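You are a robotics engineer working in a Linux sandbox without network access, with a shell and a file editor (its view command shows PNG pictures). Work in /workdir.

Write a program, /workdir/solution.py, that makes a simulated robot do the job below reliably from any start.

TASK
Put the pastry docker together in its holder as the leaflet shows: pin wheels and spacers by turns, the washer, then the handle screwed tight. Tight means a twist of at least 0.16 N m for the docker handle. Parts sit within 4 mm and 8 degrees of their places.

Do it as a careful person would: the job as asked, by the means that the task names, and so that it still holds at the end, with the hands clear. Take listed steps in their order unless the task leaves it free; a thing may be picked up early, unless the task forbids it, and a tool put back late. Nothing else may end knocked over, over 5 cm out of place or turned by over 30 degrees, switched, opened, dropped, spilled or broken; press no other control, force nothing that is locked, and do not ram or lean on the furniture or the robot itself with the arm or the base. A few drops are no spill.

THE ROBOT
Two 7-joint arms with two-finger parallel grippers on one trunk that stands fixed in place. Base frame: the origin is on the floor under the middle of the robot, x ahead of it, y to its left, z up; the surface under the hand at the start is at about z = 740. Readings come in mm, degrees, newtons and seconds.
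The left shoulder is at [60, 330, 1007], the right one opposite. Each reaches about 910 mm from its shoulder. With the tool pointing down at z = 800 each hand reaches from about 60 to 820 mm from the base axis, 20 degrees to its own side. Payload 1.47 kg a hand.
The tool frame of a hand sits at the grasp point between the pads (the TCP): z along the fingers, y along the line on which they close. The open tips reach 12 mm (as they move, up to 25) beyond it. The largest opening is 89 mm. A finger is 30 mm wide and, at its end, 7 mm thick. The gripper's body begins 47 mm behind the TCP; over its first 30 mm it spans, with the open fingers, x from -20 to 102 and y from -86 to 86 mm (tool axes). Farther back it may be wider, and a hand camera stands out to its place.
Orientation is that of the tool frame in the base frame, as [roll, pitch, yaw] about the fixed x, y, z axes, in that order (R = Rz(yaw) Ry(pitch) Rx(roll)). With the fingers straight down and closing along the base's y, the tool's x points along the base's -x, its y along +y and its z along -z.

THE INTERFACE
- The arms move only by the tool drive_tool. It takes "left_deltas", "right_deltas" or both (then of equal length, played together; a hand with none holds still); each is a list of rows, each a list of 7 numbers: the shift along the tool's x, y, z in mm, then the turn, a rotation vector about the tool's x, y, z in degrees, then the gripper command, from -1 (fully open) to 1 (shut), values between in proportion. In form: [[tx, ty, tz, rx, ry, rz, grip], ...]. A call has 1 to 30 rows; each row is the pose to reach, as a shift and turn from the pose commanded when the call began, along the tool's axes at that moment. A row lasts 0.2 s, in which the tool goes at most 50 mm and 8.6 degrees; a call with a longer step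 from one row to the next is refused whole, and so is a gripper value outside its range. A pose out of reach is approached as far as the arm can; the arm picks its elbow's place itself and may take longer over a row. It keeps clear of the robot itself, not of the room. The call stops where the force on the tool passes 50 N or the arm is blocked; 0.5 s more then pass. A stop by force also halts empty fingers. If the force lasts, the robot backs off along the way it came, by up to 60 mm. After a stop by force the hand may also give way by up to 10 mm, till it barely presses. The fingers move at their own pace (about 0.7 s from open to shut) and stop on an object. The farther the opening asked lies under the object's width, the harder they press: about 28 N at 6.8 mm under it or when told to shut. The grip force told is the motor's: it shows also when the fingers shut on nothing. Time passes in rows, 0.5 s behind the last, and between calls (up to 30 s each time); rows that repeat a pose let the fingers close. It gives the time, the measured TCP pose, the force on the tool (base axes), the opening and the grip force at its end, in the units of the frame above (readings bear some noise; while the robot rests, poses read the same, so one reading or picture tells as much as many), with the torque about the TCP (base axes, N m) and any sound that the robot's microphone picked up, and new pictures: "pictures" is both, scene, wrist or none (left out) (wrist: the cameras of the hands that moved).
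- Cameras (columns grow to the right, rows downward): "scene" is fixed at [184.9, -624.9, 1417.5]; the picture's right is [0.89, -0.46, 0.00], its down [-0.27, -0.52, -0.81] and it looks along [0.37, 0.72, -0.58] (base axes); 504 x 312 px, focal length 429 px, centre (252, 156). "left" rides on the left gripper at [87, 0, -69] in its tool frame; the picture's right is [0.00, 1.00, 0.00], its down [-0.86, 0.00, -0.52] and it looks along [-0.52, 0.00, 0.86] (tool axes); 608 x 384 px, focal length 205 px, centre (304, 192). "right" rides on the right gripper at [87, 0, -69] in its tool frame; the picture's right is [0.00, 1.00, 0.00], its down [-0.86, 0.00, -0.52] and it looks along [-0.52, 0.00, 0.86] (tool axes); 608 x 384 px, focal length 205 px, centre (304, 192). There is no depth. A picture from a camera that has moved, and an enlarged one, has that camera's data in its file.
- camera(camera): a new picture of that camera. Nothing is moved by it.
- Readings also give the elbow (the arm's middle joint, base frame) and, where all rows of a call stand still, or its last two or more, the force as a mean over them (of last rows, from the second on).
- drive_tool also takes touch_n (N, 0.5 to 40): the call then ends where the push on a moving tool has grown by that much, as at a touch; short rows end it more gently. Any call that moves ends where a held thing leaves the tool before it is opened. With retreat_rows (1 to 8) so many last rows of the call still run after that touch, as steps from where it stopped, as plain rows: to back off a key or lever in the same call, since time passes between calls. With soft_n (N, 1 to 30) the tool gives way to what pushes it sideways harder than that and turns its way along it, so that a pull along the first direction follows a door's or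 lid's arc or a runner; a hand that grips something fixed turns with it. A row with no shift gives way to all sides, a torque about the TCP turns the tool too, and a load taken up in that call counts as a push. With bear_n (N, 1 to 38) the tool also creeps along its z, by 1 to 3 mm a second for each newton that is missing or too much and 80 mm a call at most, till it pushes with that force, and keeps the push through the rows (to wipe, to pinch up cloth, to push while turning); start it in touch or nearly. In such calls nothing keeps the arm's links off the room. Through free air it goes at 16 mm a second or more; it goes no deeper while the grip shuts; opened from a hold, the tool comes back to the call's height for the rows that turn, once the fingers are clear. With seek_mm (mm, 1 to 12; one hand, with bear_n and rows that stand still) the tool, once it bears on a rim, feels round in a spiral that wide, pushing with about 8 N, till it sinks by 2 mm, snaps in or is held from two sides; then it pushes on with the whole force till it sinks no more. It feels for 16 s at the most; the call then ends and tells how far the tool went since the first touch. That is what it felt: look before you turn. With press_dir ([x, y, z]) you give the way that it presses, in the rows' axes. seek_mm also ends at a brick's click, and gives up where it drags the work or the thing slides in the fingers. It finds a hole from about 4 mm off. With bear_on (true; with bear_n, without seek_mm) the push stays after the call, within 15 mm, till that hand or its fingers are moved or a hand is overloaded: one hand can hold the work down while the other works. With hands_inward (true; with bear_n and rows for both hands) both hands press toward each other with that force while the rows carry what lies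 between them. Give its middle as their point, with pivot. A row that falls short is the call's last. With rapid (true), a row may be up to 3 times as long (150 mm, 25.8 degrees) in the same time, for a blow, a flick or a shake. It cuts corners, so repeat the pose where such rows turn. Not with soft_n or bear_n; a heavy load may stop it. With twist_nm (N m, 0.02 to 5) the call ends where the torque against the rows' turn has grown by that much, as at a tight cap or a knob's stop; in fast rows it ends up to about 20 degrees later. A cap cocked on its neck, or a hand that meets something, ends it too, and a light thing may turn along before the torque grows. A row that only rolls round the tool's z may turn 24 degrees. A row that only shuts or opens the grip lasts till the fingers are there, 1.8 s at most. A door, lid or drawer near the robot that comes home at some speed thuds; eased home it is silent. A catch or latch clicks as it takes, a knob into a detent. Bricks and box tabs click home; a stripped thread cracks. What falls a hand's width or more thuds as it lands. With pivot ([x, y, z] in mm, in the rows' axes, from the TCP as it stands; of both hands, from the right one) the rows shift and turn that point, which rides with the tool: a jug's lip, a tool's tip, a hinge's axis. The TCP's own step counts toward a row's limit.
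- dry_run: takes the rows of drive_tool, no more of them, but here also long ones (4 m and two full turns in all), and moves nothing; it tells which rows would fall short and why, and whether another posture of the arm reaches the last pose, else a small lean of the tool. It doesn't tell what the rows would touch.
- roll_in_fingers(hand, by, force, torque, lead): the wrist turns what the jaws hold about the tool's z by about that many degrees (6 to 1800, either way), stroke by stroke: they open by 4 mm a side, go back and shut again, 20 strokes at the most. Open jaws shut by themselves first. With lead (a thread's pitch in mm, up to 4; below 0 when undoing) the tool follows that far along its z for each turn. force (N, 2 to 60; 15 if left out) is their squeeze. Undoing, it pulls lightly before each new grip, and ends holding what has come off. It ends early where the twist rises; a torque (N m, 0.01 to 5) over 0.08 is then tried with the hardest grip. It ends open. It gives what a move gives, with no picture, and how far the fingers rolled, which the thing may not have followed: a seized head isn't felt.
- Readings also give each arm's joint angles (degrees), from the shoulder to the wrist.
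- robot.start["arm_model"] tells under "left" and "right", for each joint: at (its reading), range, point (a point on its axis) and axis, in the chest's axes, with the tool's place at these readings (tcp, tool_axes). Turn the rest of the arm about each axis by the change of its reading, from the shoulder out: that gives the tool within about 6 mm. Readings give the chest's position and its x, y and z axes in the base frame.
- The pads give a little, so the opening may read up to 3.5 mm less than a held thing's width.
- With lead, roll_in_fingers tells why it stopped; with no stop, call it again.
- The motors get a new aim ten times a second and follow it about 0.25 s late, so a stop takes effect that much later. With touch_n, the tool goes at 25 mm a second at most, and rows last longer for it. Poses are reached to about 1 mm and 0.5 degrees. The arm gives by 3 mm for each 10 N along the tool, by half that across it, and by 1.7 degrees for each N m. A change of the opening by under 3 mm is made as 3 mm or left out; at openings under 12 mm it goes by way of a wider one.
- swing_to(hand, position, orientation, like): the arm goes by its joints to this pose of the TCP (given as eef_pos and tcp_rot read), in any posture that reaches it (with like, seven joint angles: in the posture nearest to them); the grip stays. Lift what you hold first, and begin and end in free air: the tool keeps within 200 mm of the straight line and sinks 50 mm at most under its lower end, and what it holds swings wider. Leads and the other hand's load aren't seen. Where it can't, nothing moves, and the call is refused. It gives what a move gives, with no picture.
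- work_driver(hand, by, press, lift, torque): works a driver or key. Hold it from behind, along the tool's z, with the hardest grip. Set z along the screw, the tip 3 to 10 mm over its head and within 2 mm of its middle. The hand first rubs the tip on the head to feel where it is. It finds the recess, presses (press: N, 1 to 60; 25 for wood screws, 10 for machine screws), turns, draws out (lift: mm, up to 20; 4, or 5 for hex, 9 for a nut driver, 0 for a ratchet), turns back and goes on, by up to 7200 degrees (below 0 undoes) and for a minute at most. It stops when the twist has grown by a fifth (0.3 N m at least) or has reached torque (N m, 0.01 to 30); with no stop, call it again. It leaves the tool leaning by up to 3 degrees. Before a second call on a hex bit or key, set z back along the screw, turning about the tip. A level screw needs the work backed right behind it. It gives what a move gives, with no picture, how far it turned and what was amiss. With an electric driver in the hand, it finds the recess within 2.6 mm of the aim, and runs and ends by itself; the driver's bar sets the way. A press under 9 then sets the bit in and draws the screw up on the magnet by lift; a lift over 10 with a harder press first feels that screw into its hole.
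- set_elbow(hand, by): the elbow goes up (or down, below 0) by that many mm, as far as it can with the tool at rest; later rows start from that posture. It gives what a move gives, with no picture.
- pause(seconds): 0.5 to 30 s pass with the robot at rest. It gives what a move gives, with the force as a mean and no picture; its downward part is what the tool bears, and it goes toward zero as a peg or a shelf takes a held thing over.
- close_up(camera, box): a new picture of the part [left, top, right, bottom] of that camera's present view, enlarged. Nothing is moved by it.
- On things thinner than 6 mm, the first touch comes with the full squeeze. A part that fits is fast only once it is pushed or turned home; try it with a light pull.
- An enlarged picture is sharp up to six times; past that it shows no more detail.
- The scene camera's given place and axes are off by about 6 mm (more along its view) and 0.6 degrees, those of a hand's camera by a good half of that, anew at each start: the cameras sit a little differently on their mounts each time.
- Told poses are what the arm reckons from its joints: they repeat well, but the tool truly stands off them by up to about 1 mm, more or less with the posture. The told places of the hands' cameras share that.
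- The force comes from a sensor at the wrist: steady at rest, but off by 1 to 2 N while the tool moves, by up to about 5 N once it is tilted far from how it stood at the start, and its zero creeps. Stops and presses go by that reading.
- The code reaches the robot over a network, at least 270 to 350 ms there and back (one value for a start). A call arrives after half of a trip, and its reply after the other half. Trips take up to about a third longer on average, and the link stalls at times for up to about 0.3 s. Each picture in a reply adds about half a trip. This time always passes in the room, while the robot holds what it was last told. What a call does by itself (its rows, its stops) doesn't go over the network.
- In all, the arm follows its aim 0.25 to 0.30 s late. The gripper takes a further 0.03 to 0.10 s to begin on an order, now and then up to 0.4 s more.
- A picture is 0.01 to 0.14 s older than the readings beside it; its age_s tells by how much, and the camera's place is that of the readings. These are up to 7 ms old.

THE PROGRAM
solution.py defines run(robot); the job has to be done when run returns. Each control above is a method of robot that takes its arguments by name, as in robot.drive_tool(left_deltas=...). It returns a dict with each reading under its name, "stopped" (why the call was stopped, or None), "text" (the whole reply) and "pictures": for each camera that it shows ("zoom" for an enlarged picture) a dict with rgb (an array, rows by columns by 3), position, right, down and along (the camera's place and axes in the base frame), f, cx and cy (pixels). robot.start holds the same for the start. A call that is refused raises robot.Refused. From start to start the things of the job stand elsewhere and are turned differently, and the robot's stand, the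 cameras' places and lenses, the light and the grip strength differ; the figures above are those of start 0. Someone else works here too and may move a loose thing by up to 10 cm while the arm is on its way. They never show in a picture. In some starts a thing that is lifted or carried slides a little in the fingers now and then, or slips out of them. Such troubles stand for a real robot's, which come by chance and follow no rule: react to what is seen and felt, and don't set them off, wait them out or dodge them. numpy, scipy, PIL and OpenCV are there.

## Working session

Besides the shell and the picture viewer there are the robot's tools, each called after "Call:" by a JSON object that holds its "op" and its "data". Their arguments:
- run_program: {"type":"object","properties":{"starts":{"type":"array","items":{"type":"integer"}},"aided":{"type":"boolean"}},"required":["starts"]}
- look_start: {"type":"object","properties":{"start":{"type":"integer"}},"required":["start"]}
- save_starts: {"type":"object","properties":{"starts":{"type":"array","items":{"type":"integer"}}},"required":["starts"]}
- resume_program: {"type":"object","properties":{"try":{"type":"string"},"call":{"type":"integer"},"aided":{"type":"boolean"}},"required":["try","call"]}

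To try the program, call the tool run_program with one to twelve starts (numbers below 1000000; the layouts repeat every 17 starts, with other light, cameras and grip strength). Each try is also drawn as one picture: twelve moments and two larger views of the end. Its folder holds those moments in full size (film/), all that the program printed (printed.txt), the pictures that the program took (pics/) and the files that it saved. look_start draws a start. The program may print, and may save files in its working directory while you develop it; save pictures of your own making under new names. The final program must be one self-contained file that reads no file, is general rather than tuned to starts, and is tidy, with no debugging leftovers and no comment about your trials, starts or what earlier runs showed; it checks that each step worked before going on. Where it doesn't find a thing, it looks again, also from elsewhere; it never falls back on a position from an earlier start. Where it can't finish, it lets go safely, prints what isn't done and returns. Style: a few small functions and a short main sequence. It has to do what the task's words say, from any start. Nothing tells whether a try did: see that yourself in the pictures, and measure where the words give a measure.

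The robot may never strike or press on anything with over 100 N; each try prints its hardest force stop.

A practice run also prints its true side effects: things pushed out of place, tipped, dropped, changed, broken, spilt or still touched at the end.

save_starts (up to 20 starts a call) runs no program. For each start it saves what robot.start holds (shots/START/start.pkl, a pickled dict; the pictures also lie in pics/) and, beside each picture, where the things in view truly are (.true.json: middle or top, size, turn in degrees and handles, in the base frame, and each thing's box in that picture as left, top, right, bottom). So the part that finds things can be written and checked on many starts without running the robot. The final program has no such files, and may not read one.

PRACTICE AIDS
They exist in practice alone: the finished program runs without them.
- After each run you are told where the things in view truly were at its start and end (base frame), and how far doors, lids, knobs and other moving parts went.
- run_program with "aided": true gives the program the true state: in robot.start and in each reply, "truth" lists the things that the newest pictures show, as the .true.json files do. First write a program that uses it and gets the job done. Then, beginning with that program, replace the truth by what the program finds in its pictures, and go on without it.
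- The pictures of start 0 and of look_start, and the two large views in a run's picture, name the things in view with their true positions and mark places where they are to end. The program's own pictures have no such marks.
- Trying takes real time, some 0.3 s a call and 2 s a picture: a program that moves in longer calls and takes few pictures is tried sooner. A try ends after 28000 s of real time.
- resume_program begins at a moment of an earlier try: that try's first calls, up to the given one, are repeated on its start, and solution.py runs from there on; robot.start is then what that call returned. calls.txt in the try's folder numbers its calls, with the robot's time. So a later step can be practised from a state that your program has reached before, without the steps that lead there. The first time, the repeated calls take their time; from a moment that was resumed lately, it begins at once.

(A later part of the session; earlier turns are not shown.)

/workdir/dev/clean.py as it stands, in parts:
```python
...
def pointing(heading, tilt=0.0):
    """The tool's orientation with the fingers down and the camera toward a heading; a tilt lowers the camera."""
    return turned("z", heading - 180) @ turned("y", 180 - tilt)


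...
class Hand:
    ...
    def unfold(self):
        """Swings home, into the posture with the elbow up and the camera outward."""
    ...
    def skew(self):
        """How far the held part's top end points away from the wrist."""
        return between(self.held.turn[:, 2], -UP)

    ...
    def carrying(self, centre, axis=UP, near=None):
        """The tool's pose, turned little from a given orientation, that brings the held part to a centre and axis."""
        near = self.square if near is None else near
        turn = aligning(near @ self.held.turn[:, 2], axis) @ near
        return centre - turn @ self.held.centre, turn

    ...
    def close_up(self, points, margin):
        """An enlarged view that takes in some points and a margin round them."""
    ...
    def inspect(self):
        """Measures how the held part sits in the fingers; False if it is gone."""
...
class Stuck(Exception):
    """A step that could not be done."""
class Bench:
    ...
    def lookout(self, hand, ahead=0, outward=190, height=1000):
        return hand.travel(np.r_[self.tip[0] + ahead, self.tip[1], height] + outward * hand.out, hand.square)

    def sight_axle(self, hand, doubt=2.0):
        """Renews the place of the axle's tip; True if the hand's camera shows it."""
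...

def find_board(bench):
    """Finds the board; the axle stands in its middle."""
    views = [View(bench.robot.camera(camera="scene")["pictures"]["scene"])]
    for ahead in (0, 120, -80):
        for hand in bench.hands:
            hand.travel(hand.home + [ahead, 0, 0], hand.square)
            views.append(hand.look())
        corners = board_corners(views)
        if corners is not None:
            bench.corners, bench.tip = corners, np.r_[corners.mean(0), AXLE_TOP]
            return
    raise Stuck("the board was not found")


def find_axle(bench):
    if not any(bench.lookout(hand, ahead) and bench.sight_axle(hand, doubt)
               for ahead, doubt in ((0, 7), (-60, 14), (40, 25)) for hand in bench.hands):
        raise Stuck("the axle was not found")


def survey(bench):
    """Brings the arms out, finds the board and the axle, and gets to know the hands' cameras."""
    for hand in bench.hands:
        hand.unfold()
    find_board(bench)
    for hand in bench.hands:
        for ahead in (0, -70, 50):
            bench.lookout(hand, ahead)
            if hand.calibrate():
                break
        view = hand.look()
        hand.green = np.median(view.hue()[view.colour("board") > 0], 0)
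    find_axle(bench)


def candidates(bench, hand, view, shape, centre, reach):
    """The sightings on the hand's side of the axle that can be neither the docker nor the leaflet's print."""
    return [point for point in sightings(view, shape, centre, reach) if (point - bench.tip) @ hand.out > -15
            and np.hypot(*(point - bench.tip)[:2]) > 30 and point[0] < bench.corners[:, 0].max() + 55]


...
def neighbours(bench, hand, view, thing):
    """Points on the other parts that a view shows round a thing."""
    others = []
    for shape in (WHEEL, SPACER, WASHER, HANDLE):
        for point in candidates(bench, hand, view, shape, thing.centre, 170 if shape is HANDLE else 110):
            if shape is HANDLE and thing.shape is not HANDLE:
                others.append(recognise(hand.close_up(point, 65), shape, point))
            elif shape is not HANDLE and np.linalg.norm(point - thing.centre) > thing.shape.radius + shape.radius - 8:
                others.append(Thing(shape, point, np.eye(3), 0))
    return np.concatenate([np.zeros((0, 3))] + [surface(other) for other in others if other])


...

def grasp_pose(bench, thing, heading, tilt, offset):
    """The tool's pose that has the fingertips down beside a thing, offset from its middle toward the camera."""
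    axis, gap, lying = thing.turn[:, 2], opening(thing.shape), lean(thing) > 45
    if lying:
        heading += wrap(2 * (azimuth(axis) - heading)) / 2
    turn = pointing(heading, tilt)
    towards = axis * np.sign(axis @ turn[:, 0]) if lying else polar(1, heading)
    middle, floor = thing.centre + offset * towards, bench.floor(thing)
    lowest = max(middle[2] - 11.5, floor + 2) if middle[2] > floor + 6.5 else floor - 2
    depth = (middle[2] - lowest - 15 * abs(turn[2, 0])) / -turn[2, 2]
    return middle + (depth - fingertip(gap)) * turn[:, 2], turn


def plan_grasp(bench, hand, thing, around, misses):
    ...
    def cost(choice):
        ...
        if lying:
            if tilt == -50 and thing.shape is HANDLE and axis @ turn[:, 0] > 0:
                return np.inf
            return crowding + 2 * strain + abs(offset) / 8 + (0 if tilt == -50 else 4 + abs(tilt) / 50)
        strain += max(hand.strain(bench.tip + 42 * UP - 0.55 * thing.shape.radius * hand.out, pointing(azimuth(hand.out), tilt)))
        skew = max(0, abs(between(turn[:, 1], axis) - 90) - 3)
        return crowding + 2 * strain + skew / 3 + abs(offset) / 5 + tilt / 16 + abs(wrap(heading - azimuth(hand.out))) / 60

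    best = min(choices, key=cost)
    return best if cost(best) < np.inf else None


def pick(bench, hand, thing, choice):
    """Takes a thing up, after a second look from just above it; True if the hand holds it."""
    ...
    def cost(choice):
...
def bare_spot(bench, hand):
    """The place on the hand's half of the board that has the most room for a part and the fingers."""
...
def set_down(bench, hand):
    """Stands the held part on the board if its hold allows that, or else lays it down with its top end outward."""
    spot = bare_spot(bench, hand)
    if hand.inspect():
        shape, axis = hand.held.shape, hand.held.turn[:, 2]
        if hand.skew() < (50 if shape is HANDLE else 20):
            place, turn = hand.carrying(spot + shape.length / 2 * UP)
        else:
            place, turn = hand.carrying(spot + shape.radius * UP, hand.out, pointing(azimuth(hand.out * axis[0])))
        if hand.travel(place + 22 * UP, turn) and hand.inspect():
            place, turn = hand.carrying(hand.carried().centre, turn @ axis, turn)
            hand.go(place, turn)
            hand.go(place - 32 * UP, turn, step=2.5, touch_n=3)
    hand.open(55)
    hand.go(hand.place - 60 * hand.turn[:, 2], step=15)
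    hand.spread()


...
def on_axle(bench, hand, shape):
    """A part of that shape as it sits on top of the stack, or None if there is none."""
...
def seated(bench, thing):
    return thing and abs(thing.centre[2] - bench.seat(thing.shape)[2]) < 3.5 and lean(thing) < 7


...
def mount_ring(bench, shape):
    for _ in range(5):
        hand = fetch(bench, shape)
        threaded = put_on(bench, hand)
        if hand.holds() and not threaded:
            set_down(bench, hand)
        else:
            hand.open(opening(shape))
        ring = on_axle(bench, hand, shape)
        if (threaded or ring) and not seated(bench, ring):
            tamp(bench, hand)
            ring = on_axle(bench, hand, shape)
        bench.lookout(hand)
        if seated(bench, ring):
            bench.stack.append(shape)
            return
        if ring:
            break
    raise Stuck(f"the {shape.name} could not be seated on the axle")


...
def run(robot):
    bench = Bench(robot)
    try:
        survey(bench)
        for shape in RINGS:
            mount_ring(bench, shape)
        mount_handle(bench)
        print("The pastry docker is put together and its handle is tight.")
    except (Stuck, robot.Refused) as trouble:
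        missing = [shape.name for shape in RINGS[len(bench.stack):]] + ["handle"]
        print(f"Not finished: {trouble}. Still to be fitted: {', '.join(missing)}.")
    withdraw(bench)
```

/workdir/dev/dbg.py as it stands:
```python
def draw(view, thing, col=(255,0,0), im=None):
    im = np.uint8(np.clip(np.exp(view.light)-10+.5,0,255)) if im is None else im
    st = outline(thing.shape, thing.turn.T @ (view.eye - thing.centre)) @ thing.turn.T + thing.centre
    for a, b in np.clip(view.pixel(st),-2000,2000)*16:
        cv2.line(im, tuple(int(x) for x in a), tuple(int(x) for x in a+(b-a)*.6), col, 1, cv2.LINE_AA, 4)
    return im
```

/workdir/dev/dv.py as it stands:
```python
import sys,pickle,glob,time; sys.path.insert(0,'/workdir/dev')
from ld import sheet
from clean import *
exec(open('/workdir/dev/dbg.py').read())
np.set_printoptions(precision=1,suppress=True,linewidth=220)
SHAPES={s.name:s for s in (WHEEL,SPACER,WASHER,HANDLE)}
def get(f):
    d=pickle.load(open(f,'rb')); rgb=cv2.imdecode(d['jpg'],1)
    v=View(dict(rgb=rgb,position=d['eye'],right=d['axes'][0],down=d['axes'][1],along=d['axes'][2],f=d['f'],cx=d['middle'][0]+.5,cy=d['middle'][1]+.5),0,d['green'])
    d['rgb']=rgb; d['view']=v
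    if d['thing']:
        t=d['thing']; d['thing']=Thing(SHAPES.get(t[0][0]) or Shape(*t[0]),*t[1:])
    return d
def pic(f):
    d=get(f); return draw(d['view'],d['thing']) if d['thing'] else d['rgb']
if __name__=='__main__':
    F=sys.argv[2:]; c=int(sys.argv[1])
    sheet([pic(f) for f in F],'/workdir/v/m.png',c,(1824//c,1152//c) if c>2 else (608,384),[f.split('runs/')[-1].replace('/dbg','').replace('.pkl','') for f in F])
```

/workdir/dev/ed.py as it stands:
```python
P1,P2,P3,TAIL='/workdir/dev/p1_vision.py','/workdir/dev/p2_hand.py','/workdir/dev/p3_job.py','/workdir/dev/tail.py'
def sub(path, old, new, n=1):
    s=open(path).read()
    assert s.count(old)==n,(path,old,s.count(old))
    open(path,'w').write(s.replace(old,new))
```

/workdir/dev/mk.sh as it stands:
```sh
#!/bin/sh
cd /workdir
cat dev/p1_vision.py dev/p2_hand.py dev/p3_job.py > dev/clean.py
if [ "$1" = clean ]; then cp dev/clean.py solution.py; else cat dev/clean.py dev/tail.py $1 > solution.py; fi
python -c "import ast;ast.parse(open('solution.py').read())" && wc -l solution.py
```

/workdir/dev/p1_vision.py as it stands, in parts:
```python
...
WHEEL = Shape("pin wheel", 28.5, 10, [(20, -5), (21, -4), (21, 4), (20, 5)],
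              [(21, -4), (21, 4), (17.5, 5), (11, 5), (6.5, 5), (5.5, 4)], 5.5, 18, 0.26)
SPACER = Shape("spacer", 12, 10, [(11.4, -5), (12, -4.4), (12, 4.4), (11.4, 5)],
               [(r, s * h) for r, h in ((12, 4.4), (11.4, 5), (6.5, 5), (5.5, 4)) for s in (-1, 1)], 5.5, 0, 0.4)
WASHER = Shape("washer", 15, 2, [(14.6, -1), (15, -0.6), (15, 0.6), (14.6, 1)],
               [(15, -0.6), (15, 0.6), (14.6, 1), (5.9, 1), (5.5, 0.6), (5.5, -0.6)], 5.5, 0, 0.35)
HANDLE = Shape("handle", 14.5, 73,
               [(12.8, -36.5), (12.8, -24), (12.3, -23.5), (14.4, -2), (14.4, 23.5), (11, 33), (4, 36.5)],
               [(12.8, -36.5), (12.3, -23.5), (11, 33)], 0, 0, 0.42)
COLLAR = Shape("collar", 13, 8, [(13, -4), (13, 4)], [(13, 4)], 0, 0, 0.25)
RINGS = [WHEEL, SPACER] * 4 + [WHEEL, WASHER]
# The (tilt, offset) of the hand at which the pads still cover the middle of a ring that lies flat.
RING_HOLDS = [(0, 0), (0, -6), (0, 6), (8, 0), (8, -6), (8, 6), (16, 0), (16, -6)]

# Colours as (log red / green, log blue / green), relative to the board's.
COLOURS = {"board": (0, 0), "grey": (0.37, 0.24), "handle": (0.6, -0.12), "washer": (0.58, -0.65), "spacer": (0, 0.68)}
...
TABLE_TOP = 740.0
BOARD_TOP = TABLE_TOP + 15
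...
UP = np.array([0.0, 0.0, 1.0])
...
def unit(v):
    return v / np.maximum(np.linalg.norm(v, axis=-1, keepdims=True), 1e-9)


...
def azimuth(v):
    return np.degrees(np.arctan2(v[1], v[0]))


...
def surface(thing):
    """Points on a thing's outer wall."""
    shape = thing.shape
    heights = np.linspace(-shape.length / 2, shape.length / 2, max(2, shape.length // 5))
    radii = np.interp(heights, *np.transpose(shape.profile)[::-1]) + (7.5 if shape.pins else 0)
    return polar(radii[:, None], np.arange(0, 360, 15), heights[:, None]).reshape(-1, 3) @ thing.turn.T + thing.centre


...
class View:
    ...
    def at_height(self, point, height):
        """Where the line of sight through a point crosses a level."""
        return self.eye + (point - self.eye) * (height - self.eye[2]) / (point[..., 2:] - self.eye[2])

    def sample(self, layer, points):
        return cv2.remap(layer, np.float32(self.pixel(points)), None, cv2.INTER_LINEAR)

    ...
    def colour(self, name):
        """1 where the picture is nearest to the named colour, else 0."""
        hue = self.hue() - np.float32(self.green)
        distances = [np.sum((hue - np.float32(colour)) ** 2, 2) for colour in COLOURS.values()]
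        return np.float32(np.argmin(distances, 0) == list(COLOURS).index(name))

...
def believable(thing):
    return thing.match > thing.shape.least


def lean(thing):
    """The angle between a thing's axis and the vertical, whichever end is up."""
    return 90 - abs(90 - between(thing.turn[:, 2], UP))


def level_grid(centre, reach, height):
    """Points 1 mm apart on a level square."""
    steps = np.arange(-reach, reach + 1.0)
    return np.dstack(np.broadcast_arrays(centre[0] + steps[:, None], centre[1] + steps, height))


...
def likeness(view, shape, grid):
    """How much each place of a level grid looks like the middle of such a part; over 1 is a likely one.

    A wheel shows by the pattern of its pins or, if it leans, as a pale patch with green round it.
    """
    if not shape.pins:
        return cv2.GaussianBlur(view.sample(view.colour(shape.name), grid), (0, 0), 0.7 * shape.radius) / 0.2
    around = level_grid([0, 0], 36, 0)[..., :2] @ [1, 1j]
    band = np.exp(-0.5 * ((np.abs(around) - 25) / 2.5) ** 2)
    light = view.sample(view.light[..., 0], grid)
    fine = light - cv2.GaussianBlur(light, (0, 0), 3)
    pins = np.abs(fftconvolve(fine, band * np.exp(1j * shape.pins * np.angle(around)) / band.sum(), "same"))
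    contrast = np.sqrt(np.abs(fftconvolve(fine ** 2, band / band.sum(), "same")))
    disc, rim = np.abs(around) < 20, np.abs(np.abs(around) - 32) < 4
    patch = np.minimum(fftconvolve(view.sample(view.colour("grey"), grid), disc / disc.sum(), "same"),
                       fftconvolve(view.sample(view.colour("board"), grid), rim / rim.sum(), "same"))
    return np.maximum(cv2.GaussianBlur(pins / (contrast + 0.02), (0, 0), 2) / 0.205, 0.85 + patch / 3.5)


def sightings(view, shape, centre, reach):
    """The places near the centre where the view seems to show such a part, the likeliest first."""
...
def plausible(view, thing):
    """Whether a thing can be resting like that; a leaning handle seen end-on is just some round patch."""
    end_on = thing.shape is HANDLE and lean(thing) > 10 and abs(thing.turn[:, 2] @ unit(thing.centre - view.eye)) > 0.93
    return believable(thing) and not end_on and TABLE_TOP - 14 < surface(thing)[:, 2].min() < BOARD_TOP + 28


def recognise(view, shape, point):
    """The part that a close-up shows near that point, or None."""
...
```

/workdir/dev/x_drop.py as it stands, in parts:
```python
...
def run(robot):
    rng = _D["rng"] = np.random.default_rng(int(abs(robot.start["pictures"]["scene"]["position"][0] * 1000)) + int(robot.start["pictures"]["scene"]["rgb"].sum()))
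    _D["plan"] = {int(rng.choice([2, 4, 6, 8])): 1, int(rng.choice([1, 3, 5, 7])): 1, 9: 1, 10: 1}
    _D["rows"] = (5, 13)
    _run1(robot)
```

Call:
{"op": "resume_program", "data": {"try": "015_start0", "call": 311, "aided": true}}

```text
start 0: the program ran to its end; ended at 654 s after 81 calls; force stops 0; side effects: none; picture: runs/019_start0/film.png
truly, at the start (base frame, mm): pin wheel middle [675.0, 195.0, 767.0], turned -90.0 degrees; spacer middle [505.0, -130.0, 764.0], turned -90.0 degrees; pin wheel middle [675.0, 95.0, 767.0], turned -83.0 degrees; spacer middle [505.0, -195.0, 764.0], turned -90.0 degrees; pin wheel middle [585.0, 195.0, 767.0], turned -76.0 degrees; spacer middle [575.0, -130.0, 764.0], turned -90.0 degrees; pin wheel middle [585.0, 95.0, 767.0], turned -69.0 degrees; spacer middle [575.0, -195.0, 764.0], turned -90.0 degrees; pin wheel middle [502.0, 145.0, 767.0], turned -62.0 degrees; brass washer middle [655.0, -130.0, 764.0], turned -90.0 degrees; docker handle middle [626.0, -240.0, 768.0], turned 120.0 degrees; docker axle middle [590.0, -20.0, 844.0], turned -90.0 degrees; green prep board middle [590.0, -20.0, 770.0], turned -90.0 degrees
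truly, at the end (base frame, mm): pin wheel middle [590.0, -20.0, 871.0], turned -83.0 degrees; pin wheel middle [590.0, -20.0, 891.0], turned -69.0 degrees; spacer middle [590.0, -20.0, 901.0], turned 170.0 degrees; pin wheel middle [590.0, -20.0, 911.0], turned -93.0 degrees; brass washer middle [538.0, -243.0, 769.0], turned 0.0 degrees; docker handle middle [626.0, -240.0, 768.0], turned 120.0 degrees; docker axle middle [590.0, -20.0, 844.0], turned -90.0 degrees; green prep board middle [590.0, -20.0, 770.0], turned -90.0 degrees
3, in fetch
    hand, thing, plan, choice = choose(bench, shape, plans, misses)
                                ~~~~~~^^^^^^^^^^^^^^^^^^^^^^^^^^^^^
  File "solution.py", line 795, in choose
    raise Stuck(f"no {shape.name} was found within reach")
<run_path>.Stuck: no washer was found within reach
```

```bash
cd /workdir; grep -vE "RING|axle True|put_on True|on_axle True|pegs|calibrate|board" runs/019_start0/log.txt | cut -c1-200; for r in 016_start5 017_start12 018_start1; do echo == $r; grep -E "plan.*\(|DRAG|pick|SHORT|set_down|take" runs/$r/log.txt | cut -c1-150; done
```

```text
[16 557s] RESUMED with 9
[31 573s]   recognise washer [ 693.4 -240.5  766. ] -> washer [ 692.3 -239.8  765.1] tilt 90.5 az 25 match 0.75 err [ 0.3  0.2 -3.9] truetilt 90
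[32 573s]   recognise handle [ 634.3 -235.8  766. ] -> handle [ 625.1 -240.   767.8] tilt 89.4 az 27 match 0.69 err [-0.9 -0.  -0.2] truetilt 89
[32 573s]   plan right (np.float64(24.7082531736324), 0, 0)
[38 595s]   take True [ 691.9 -238.9  781.2] gap 27.5 washer [ 692.  -239.1  768.9] tilt 90.0 az 25 match 0.61 err [-0.   0.9 -0.1] truetilt 90
[39 597s]   pick True gap 27.5
[39 597s]   put_on False [ 692.5 -239.4  806.5]
[42 603s]   spot [ -53. -224. -177.]
[43 603s]   inspect True gap 27.5 washer [ 571.9 -160.1  961.5] tilt 89.9 az -90 match 0.70 err [-0.1 -1.1 -0.5] truetilt 90 [ 0.1 -0.2 12.6]
[46 609s]   inspect True gap 27.5 washer [ 537.2 -243.6  791.6] tilt 90.0 az -90 match 0.73 err [ 0.2 -0.6 -0.4] truetilt 90 [-0.4  0.1 12.7]
[48 614s]     drive_tool right [537.7, -243.7, 781.4] gap 27.5 ['stopped in row 12 (right hand): the force on the tool changed by as much as was asked; the commanded pose now ']
[50 618s]   set_down [ 537.7 -244.6  841.6]
[53 622s]   on_axle False washer [588.  -23.  918.7] tilt 6.9 az 153 match 0.27 err [ 50.  220.  149.7] truetilt 90
== 016_start5
[21 367s]   plan left (90, 16, 0)
[29 385s]   pick False gap 68.7
[36 393s]   plan right (np.float64(359.82811504453446), -50, -4)
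[39 410s]   pick False gap 68.7
[45 421s]   plan_drag left (135, 25, -1, 0)
[52 441s]   DRAG [516.2 102.9 839.1]
[59 448s]   plan right (np.float64(359.80650347346295), -50, 0)
[62 466s]   pick False gap 68.7
[68 476s]   plan left (345, 0, 0)
[74 494s]   take True [547.5  78.3 777. ] gap 55.8 pin wheel [547.3  78.7 761.7] tilt 0.0 az -102 match 0.47 err [0.3 0.7 1.7] truetilt 180
[75 496s]   pick True gap 55.8
[94 524s]   plan right (np.float64(-13.537867703074292), -50, -4)
[100 542s]   take False [210.1 -58.5 768.5] gap 0.0 spacer [233.8 -63.9 752.1] tilt 90.0 az -14 match 0.81 err [0.8 1.1 1.1] truetilt 90
[102 545s]   pick False gap 36.0
[114 563s]   plan right (315, 0, -6)
[120 577s]   take True [264.4 -82.4 766.3] gap 22.4 spacer [269.3 -86.7 746.7] tilt 0.0 az 0 match 0.78 err [1.3 0.3 1.7] truetilt 0
[121 579s]   pick True gap 22.4
[136 599s]   plan left (105, 8, 0)
[142 614s]   take True [610.   74.6 779. ] gap 55.1 pin wheel [610.8  72.8 763.7] tilt 6.6 az -40 match 0.46 err [-1.2  0.8  1.7] truetilt 7
[143 616s]   pick True gap 55.1
== 017_start12
[21 324s]   plan_drag left (45, 35, -1, 0)
[29 355s]   DRAG [657.2  96.1 841.1]
[37 371s]   plan left (90, 0, 6)
[43 388s]   take True [626.1 121.3 781.1] gap 56.6 pin wheel [625.8 115.5 762.4] tilt 0.0 az 0 match 0.47 err [0.8 1.5 2.4] truetilt 0
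[44 389s]   pick True gap 56.6
[60 412s]   plan right (270, 0, 0)
[66 431s]   take True [ 575.2 -195.   782.2] gap 23.9 spacer [ 575.2 -196.   764.4] tilt 0.0 az 0 match 0.69 err [ 0.2 -1.   0.4] truetilt 0
[67 432s]   pick True gap 23.9
[82 452s]   plan left (90, 8, 0)
[89 471s]   take True [631.3  62.3 779.2] gap 56.2 pin wheel [631.1  59.9 762.3] tilt 0.0 az 82 match 0.44 err [0.1 1.9 2.3] truetilt 180
[92 476s]   pick False gap 69.2
[100 488s]   plan left (30, 0, 0)
[107 508s]   take True [632.7  58.5 777.2] gap 55.5 pin wheel [632.4  58.6 762.8] tilt 0.0 az -82 match 0.43 err [1.4 0.6 2.8] truetilt 180
[108 510s]   pick True gap 55.5
== 018_start1
[24 360s]   plan_drag right (255, 35, 1, 0)
[32 385s]   DRAG [552.6 -96.3 834.7]
[41 398s]   plan right (285, 0, 0)
[47 415s]   take True [562.4 -58.6 780.4] gap 23.6 spacer [562.6 -59.  760.8] tilt 0.0 az 0 match 0.72 err [ 0.6 -1.   0.8] truetilt 180
[48 417s]   pick True gap 23.6
[63 436s]   plan left (90, 0, 0)
[69 452s]   take True [586.  245.9 776.8] gap 55.2 pin wheel [585.2 246.5 768.3] tilt 0.0 az -86 match 0.53 err [0.2 1.5 1.3] truetilt 0
[70 453s]   pick True gap 55.2
[86 474s]   plan right (270, 0, 0)
[92 491s]   take True [656.  -80.  780.6] gap 29.6 washer [655.8 -80.3 763.8] tilt 0.0 az 0 match 0.73 err [ 0.8 -0.3 -0.2] truetilt 0
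[93 492s]   pick True gap 29.6
```

```bash
cd /workdir; grep -E "recognise" runs/016_start5/log.txt | cut -c1-190 | head -12; ls runs/019_start0/dbg | tail -n 14; python dev/dv.py 3 $(ls runs/016_start5/dbg/03[0-6]_rec.pkl | head -2) $(ls runs/016_start5/dbg/05[0-9]_rec.pkl | head -1) $(ls runs/019_start0/dbg/*look_right.pkl | tail -n 6)
```

```text
[21 367s]   recognise pin wheel [568.1  56.8 766. ] -> pin wheel [568.1  54.3 761.3] tilt 0.0 az 0 match 0.39 err [-1.9  0.3  1.3] truetilt 180
[35 393s]   recognise pin wheel [ 728.1 -238.2  766. ] -> pin wheel [ 722.2 -239.2  783.9] tilt 113.6 az 180 match 0.47 err [ 131.2 -219.2  -48.1] truetilt 0
[36 393s]   recognise handle [ 724.2 -171.2  766. ] -> handle [ 725.2 -177.9  770.5] tilt 90.1 az 126 match 0.72 err [ 0.2 -0.9  2.5] truetilt 88
[45 421s]   recognise pin wheel [567.1  55.8 766. ] -> pin wheel [566.4  52.7 760.3] tilt 1.3 az 64 match 0.39 err [-1.6 -0.3  0.3] truetilt 180
[58 448s]   recognise pin wheel [ 728.1 -237.2  766. ] -> pin wheel [ 717.5 -242.7  794.5] tilt 113.5 az 180 match 0.46 err [ 126.5 -222.7  -37.5] truetilt 0
[59 448s]   recognise handle [ 723.5 -169.7  766. ] -> handle [ 725.2 -178.   770.7] tilt 89.9 az 127 match 0.78 err [ 0.2 -1.   2.7] truetilt 88
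[68 476s]   recognise pin wheel [547.1  80.8 766. ] -> pin wheel [546.   79.1 762.6] tilt 0.0 az 0 match 0.49 err [-1.   1.1  2.6] truetilt 180
[94 524s]   recognise spacer [249.4 -76.8 766. ] -> spacer [232.9 -65.3 749.8] tilt 89.6 az -14 match 0.69 err [-0.1 -0.3 -1.2] truetilt 90
[114 563s]   recognise spacer [ 289.4 -100.8  766. ] -> spacer [268.1 -87.2 743.8] tilt 0.0 az 0 match 0.71 err [ 0.1 -0.2 -1.2] truetilt 0
[136 599s]   recognise pin wheel [610.9  72.9 766. ] -> pin wheel [610.7  72.8 764.5] tilt 6.6 az -40 match 0.47 err [-1.3  0.8  2.5] truetilt 7
046_held.pkl
053_seat.pkl
056_look_left.pkl
058_look_right.pkl
060_look_left.pkl
062_look_right.pkl
064_look_left.pkl
066_look_right.pkl
068_look_left.pkl
070_look_right.pkl
072_look_left.pkl
074_look_right.pkl
076_look_left.pkl
078_look_right.pkl
```

View /workdir/v/m.png

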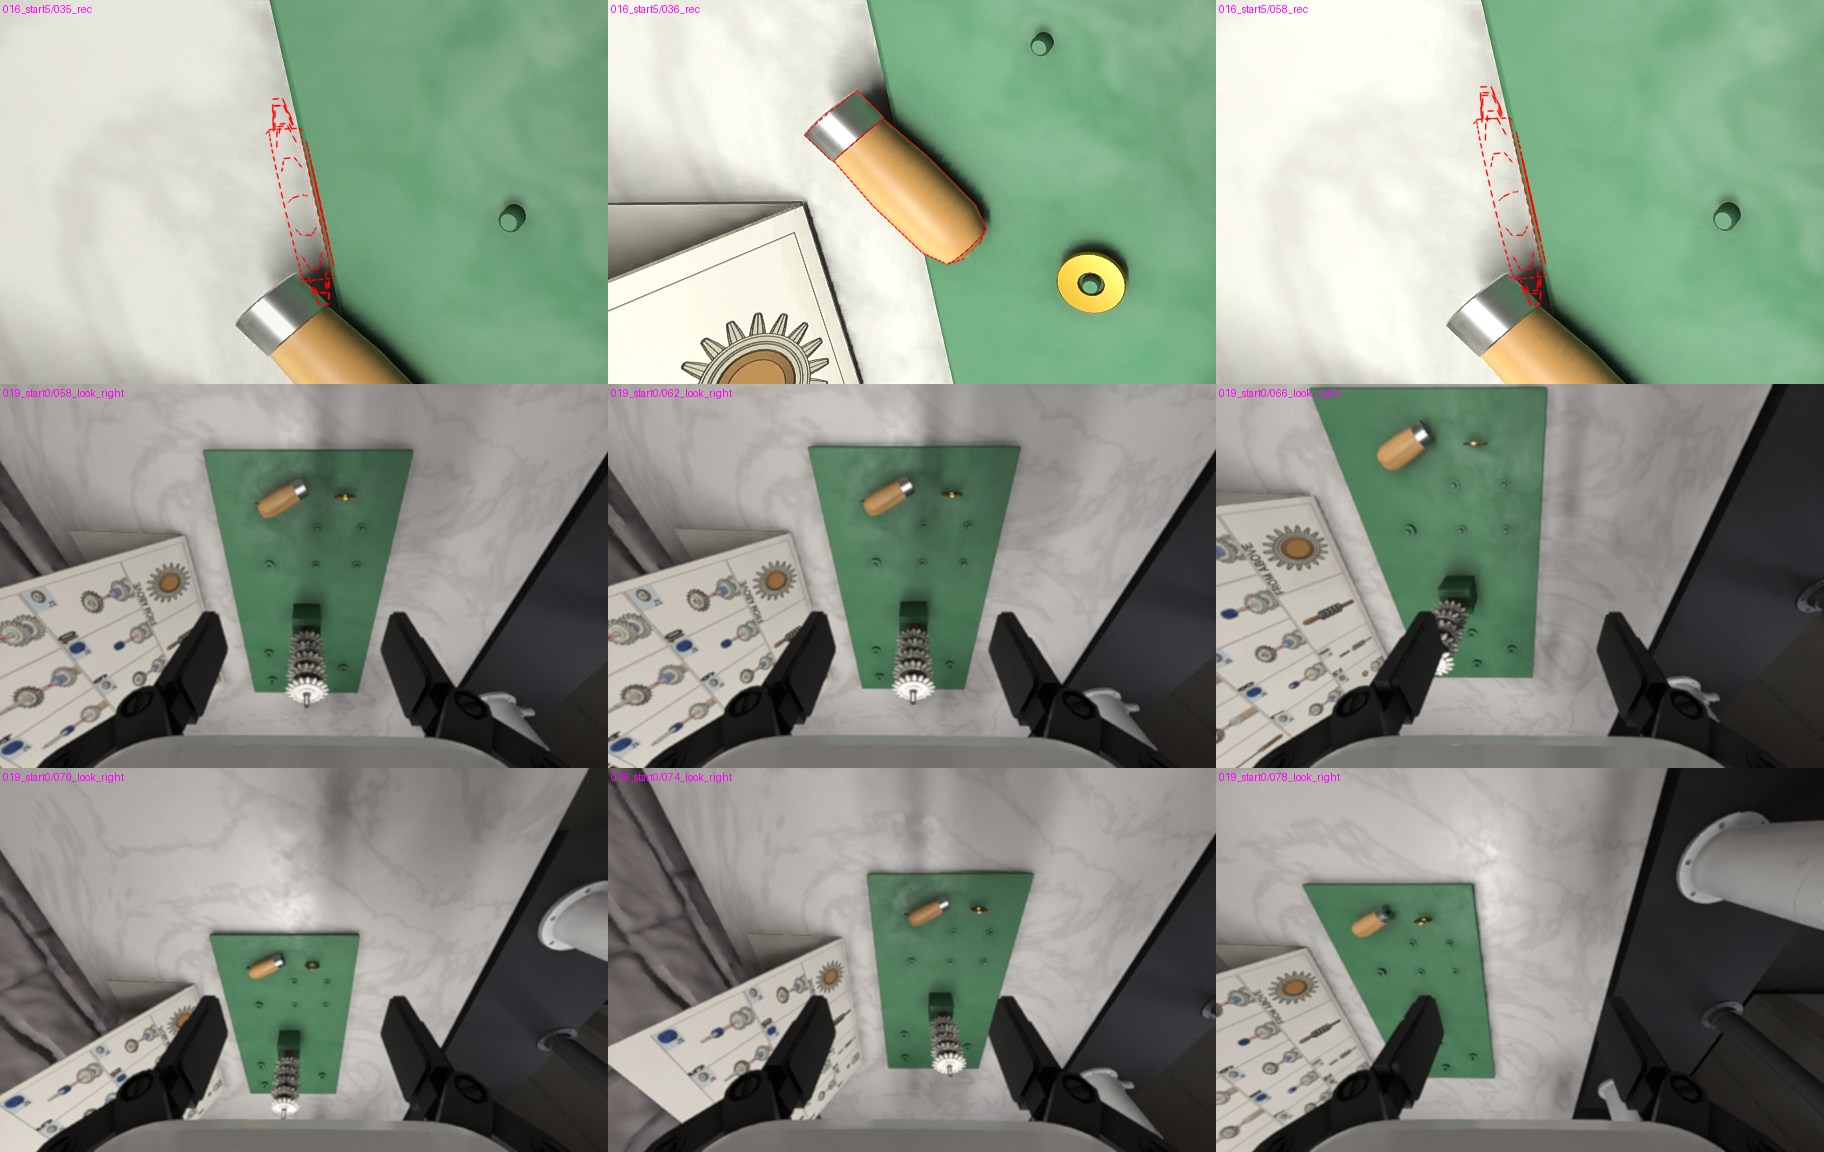

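```bash
cd /workdir/dev; python - <<'E'
from ed import *
sub(P1,"0.85 + patch / 3.5","0.85 + patch / 4")
sub(P1,'''        return cv2.GaussianBlur(view.sample(view.colour(shape.name), grid), (0, 0), 0.7 * shape.radius) / 0.2
''','''        share = cv2.GaussianBlur(view.sample(view.colour(shape.name), grid), (0, 0), 0.7 * shape.radius)
        return share / (0.05 if shape is WASHER else 0.2)
''')
sub(P1,'''    """Whether a thing can be resting like that; a leaning handle seen end-on is just some round patch."""
    end_on = thing.shape is HANDLE and lean(thing) > 10 and abs(thing.turn[:, 2] @ unit(thing.centre - view.eye)) > 0.93
    return believable(thing) and not end_on and TABLE_TOP - 14 < surface(thing)[:, 2].min() < BOARD_TOP + 28
''','''    """Whether a thing can be resting like that. Any round patch fits a handle seen end-on, any line a disc seen edge-on."""
    facing = abs(thing.turn[:, 2] @ unit(thing.centre - view.eye))
    vague = facing > 0.93 and lean(thing) > 10 if thing.shape is HANDLE else facing < 0.17 and thing.shape is not SPACER
    return believable(thing) and not vague and TABLE_TOP - 14 < surface(thing)[:, 2].min() < BOARD_TOP + 28
''')
sub(P3,'''    """Points on the other parts that a view shows round a thing."""
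    others = []
    for shape in (WHEEL, SPACER, WASHER, HANDLE):
        for point in candidates(bench, hand, view, shape, thing.centre, 170 if shape is HANDLE else 110):
            if shape is HANDLE and thing.shape is not HANDLE:
                others.append(recognise(hand.close_up(point, 65), shape, point))
            elif shape is not HANDLE and np.linalg.norm(point - thing.centre) > thing.shape.radius + shape.radius - 8:
''','''    """Points on the other loose parts that a view shows round a thing."""
    others = []
    for shape in {part.name: part for part in PARTS[len(bench.stack) + 1:]}.values():
        for point in candidates(bench, hand, view, shape, thing.centre, 170 if shape is HANDLE else 110):
            if shape is HANDLE:
                others.append(recognise(hand.close_up(point, 65), shape, point))
            elif np.linalg.norm(point - thing.centre) > thing.shape.radius + shape.radius - 8:
''')
sub(P1,"RINGS = [WHEEL, SPACER] * 4 + [WHEEL, WASHER]\n","RINGS = [WHEEL, SPACER] * 4 + [WHEEL, WASHER]\nPARTS = RINGS + [HANDLE]\n")
sub(P3,'''[shape.name for shape in RINGS[len(bench.stack):]] + ["handle"]''','''[shape.name for shape in PARTS[len(bench.stack):]]''')
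sub(P1,'''# The (tilt, offset) of the hand at which the pads still cover the middle of a ring that lies flat.
RING_HOLDS = [(0, 0), (0, -6), (0, 6), (8, 0), (8, -6), (8, 6), (16, 0), (16, -6)]
''','')
sub(P3,'''    if lying:
        choices = [(azimuth(axis) + way, tilt, offset) for way in (0, 180) for tilt in (0, -25, -50) for offset in range(-20, 21, 4)
                   if abs(offset) < 0.35 * thing.shape.length + 1]
    else:
        holds = {HANDLE.name: [(0, 0)], WASHER.name: RING_HOLDS[:3]}.get(thing.shape.name, RING_HOLDS)
        choices = [(heading, *hold) for heading in range(0, 360, 15) for hold in holds]
''','''    headings = (azimuth(axis), azimuth(-axis)) if lying else range(0, 360, 15)
''')
sub(P3,'''    best = min(choices, key=cost)
    return best if cost(best) < np.inf else None


def pick''','''    best = min(((heading, *hold) for heading in headings for hold in holds(thing)), key=cost)
    return best if cost(best) < np.inf else None


def pick''')
sub(P3,'''def grasp_pose(''','''def holds(thing):
    """The (tilt, offset) pairs of the hand at which the pads cover the widest part of a thing."""
    if thing.shape is HANDLE:
        return product((0, -25, -50), range(-20, 21, 4)) if lean(thing) > 45 else [(0, 0)]
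    if lean(thing) > 45:
        return [(0, 0), (-50, 7)]
    return [*product((0,) if thing.shape is WASHER else (0, 8), (0, -6, 6))] + [(16, 0), (16, -6)] * (thing.shape is not WASHER)


def grasp_pose(''')
sub(P3,'''    """Stands the held part on the board if its hold allows that, or else lays it down with its top end outward."""
    spot = bare_spot(bench, hand)
    if hand.inspect():
        shape, axis = hand.held.shape, hand.held.turn[:, 2]
        if hand.skew() < (50 if shape is HANDLE else 20):
            place, turn = hand.carrying(spot + shape.length / 2 * UP)
''','''    """Puts the held part on the board: a ring as flat as may be, the handle upright or else with its top end outward."""
    spot = bare_spot(bench, hand)
    if hand.inspect():
        shape, axis = hand.held.shape, hand.held.turn[:, 2]
        if shape is not HANDLE:
            turn = max((pointing(azimuth(-hand.out), tilt) for tilt in (-50, 0, 20)), key=lambda way: abs(way[2] @ axis))
            place = spot + (shape.radius / 2 + 4) * UP - turn @ hand.held.centre
        elif hand.skew() < 50:
            place, turn = hand.carrying(spot + shape.length / 2 * UP)
''')
sub(P3,'''    return [*product((0,) if thing.shape is WASHER else (0, 8), (0, -6, 6))] + [(16, 0), (16, -6)] * (thing.shape is not WASHER)
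''','''    tilted = [] if thing.shape is WASHER else [(8, 0), (8, -6), (8, 6), (16, 0), (16, -6)]
    return [(0, 0), (0, -6), (0, 6)] + tilted
''')
E
cd ..; dev/mk.sh dev/x_res.py; cat > dev/t25.py <<'E'
import sys; sys.path.insert(0,'dev')
from dv import *
for f in sorted(glob.glob('runs/019_start0/dbg/*look_right.pkl'))[-6:]+[sorted(glob.glob(r+'/dbg/*look_right.pkl'))[k] for r in sorted(glob.glob('runs/012_start*'))+sorted(glob.glob('runs/010_start*')) for k in (3,)]:
    d=get(f); v=d['view']; T=np.array([t['centre'] for t in d['truth'] if t['name']=='brass washer']).reshape(-1,3)
    c=get(sorted(glob.glob(f.rsplit('/',1)[0]+'/*axle.pkl'))[0])['thing'].centre; g=level_grid(c,520,766); L=likeness(v,WASHER,g)
    S=[p for p in sightings(v,WASHER,c,520) if p[1]<c[1]+15 and p[0]<c[0]+195]
    print(f[5:16],[ (round(float(L[int(round(p[0]-c[0]+520)),int(round(p[1]-c[1]+520))]),1), int(np.linalg.norm((v.at_height(T,766.)-p)[:,:2],axis=1).min())) for p in S])
for f in ('runs/016_start5/dbg/035_rec.pkl','runs/016_start5/dbg/058_rec.pkl'):
    d=get(f); t=recognise(d['view'],WHEEL,d['point']); print(t and (t.centre,lean(t),t.match))
E
python dev/t25.py
```

```text
1145 solution.py
019_start0/ []
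019_start0/ []
019_start0/ []
019_start0/ []
019_start0/ [(1.6, 2)]
019_start0/ []
012_start51 [(11.3, 2)]
012_start53 [(12.4, 4)]
012_start54 [(11.7, 1)]
012_start56 [(12.1, 5)]
012_start60 [(11.7, 1)]
012_start63 [(11.7, 2)]
012_start65 [(11.2, 2)]
012_start67 [(12.2, 1)]
012_start75 [(11.3, 1)]
012_start78 [(11.1, 3)]
012_start83 [(10.6, 4)]
012_start89 [(12.6, 1)]
010_start35 [(11.7, 1)]
010_start38 [(11.0, 2)]
010_start40 [(11.6, 0)]
010_start41 [(11.9, 4)]
010_start42 [(12.6, 2)]
010_start43 [(12.2, 1)]
010_start44 [(11.8, 1)]
010_start45 [(12.0, 0)]
010_start47 [(9.6, 5)]
010_start48 [(11.2, 2)]
010_start49 [(11.3, 1)]
010_start50 [(12.1, 3)]
None
None
```

```bash
cd /workdir; cat > dev/t26.py <<'E'
import sys; sys.path.insert(0,'dev')
from dv import *
for f in sorted(glob.glob('runs/019_start0/dbg/*look_right.pkl'))[-6:]+sorted(glob.glob('runs/015_start0/dbg/3[12]*look_right.pkl')):
    d=get(f); v=d['view']; T=np.array([t['centre'] for t in d['truth'] if t['name']=='brass washer'][0])
    g=level_grid(v.at_height(T,766.),22,766)
    hue=v.hue()-np.float32(v.green)
    print(f[5:],{n:int(v.sample(v.colour(n),g).sum()) for n in COLOURS}, [int((v.sample(hue[...,1].copy(),g)<-t).sum()) for t in (.15,.2,.3)], round(float(likeness(v,WASHER,g).max()),1))
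E
python dev/t26.py
```

```text
019_start0/dbg/058_look_right.pkl {'board': 1863, 'grey': 4, 'handle': 121, 'washer': 35, 'spacer': 0} [149, 121, 67] 0.9
019_start0/dbg/062_look_right.pkl {'board': 1903, 'grey': 5, 'handle': 87, 'washer': 27, 'spacer': 0} [141, 115, 53] 0.7
019_start0/dbg/066_look_right.pkl {'board': 1946, 'grey': 2, 'handle': 75, 'washer': 0, 'spacer': 0} [35, 14, 0] 0.0
019_start0/dbg/070_look_right.pkl {'board': 1957, 'grey': 0, 'handle': 67, 'washer': 0, 'spacer': 0} [380, 305, 154] 0.0
019_start0/dbg/074_look_right.pkl {'board': 1836, 'grey': 0, 'handle': 118, 'washer': 69, 'spacer': 0} [233, 190, 114] 1.7
019_start0/dbg/078_look_right.pkl {'board': 1835, 'grey': 18, 'handle': 127, 'washer': 42, 'spacer': 0} [229, 172, 89] 1.0
015_start0/dbg/316_look_right.pkl {'board': 1878, 'grey': 0, 'handle': 70, 'washer': 76, 'spacer': 0} [282, 241, 164] 1.8
015_start0/dbg/320_look_right.pkl {'board': 1870, 'grey': 0, 'handle': 67, 'washer': 86, 'spacer': 0} [283, 239, 160] 2.0
015_start0/dbg/324_look_right.pkl {'board': 1741, 'grey': 13, 'handle': 28, 'washer': 241, 'spacer': 0} [450, 411, 345] 4.9
```

```bash
cd /workdir/dev; python - <<'E'
from ed import *
sub(P1,"(0.05 if shape is WASHER else 0.2)","(0.025 if shape is WASHER else 0.2)")
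E
cd ..; dev/mk.sh dev/x_res.py; python dev/t25.py | awk '{printf "%s; ", $0}' | sed 's/01[029]_start//g'
```

```text
1145 solution.py
0/ [(1.8, 2)]; 0/ [(1.5, 3)]; 0/ []; 0/ []; 0/ [(3.2, 2)]; 0/ [(2.0, 6)]; 51 [(22.6, 2)]; 53 [(24.9, 4)]; 54 [(23.3, 1)]; 56 [(24.2, 5)]; 60 [(23.4, 1)]; 63 [(23.4, 2)]; 65 [(22.3, 2)]; 67 [(24.4, 1)]; 75 [(22.6, 1)]; 78 [(22.1, 3)]; 83 [(21.2, 4)]; 89 [(25.1, 1)]; 35 [(23.5, 1)]; 38 [(22.0, 2)]; 40 [(23.2, 0)]; 41 [(23.8, 4)]; 42 [(25.2, 2)]; 43 [(24.4, 1)]; 44 [(23.6, 1)]; 45 [(24.1, 0)]; 47 [(19.1, 5)]; 48 [(22.4, 2)]; 49 [(22.6, 1)]; 50 [(24.1, 3)]; None; None; 
```

Call:
{"op": "resume_program", "data": {"try": "015_start0", "call": 311, "aided": true}}

```text
start 0: the program ran to its end; ended at 703 s after 92 calls; force stops 0; side effects: none; picture: runs/020_start0/film.png
truly, at the start (base frame, mm): pin wheel middle [675.0, 195.0, 767.0], turned -90.0 degrees; spacer middle [505.0, -130.0, 764.0], turned -90.0 degrees; pin wheel middle [675.0, 95.0, 767.0], turned -83.0 degrees; spacer middle [505.0, -195.0, 764.0], turned -90.0 degrees; pin wheel middle [585.0, 195.0, 767.0], turned -76.0 degrees; spacer middle [575.0, -130.0, 764.0], turned -90.0 degrees; pin wheel middle [585.0, 95.0, 767.0], turned -69.0 degrees; spacer middle [575.0, -195.0, 764.0], turned -90.0 degrees; pin wheel middle [502.0, 145.0, 767.0], turned -62.0 degrees; brass washer middle [655.0, -130.0, 764.0], turned -90.0 degrees; docker handle middle [626.0, -240.0, 768.0], turned 120.0 degrees; docker axle middle [590.0, -20.0, 844.0], turned -90.0 degrees; green prep board middle [590.0, -20.0, 770.0], turned -90.0 degrees
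truly, at the end (base frame, mm): pin wheel middle [590.0, -20.0, 832.0], turned -90.0 degrees; pin wheel middle [590.0, -20.0, 871.0], turned -83.0 degrees; pin wheel middle [590.0, -20.0, 852.0], turned -75.0 degrees; pin wheel middle [590.0, -20.0, 891.0], turned -69.0 degrees; spacer middle [590.0, -20.0, 901.0], turned 170.0 degrees; pin wheel middle [590.0, -20.0, 911.0], turned -93.0 degrees; brass washer middle [591.0, -20.0, 917.0], turned 113.0 degrees; docker handle middle [623.0, -240.0, 768.0], turned 122.0 degrees; docker axle middle [590.0, -20.0, 844.0], turned -90.0 degrees; green prep board middle [590.0, -20.0, 770.0], turned -90.0 degrees; docker leaflet middle [897.0, 27.0, 873.0], turned -92.0 degrees
done 10
```

```bash
cd /workdir/dev; python - <<'E'
from ed import *
sub(P3,'''def find_axle(bench):
    if not any(bench.lookout(hand, ahead) and bench.sight_axle(hand, doubt)
               for ahead, doubt in ((0, 7), (-60, 14), (40, 25)) for hand in bench.hands):
        raise Stuck("the axle was not found")
''','''def find_axle(bench):
    """Renews the axle's place; where it doesn't show, the board is looked for afresh."""
    for ahead, doubt in ((0, 7), (0, 7), (-60, 14), (40, 25)):
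        if any(bench.lookout(hand, ahead) and bench.sight_axle(hand, doubt) for hand in bench.hands):
            return
        find_board(bench)
    raise Stuck("the axle was not found")
''')
sub(P3,'''            find_board(bench)
            find_axle(bench)
            continue
''','''            find_axle(bench)
            continue
''')
sub(P3,'''        hand.unfold()
    raise Stuck(f"the {shape.name} could not be picked up")''','''        hand.unfold()
        find_axle(bench)
    raise Stuck(f"the {shape.name} could not be picked up")''')
sub(P3,'''        ring = on_axle(bench, hand, shape)
        if (threaded or ring) and not seated(bench, ring):
''','''        over_axle = np.hypot(*(hand.place - bench.tip)[:2]) < 45
        ring = on_axle(bench, hand, shape)
        if (over_axle or ring) and not seated(bench, ring):
''')
sub('/workdir/dev/x_drop.py','_D["rows"] = (5, 13)','_D["rows"] = (4, 13)')
E
cd ..; dev/mk.sh dev/x_drop.py
```

```text
1156 solution.py
```

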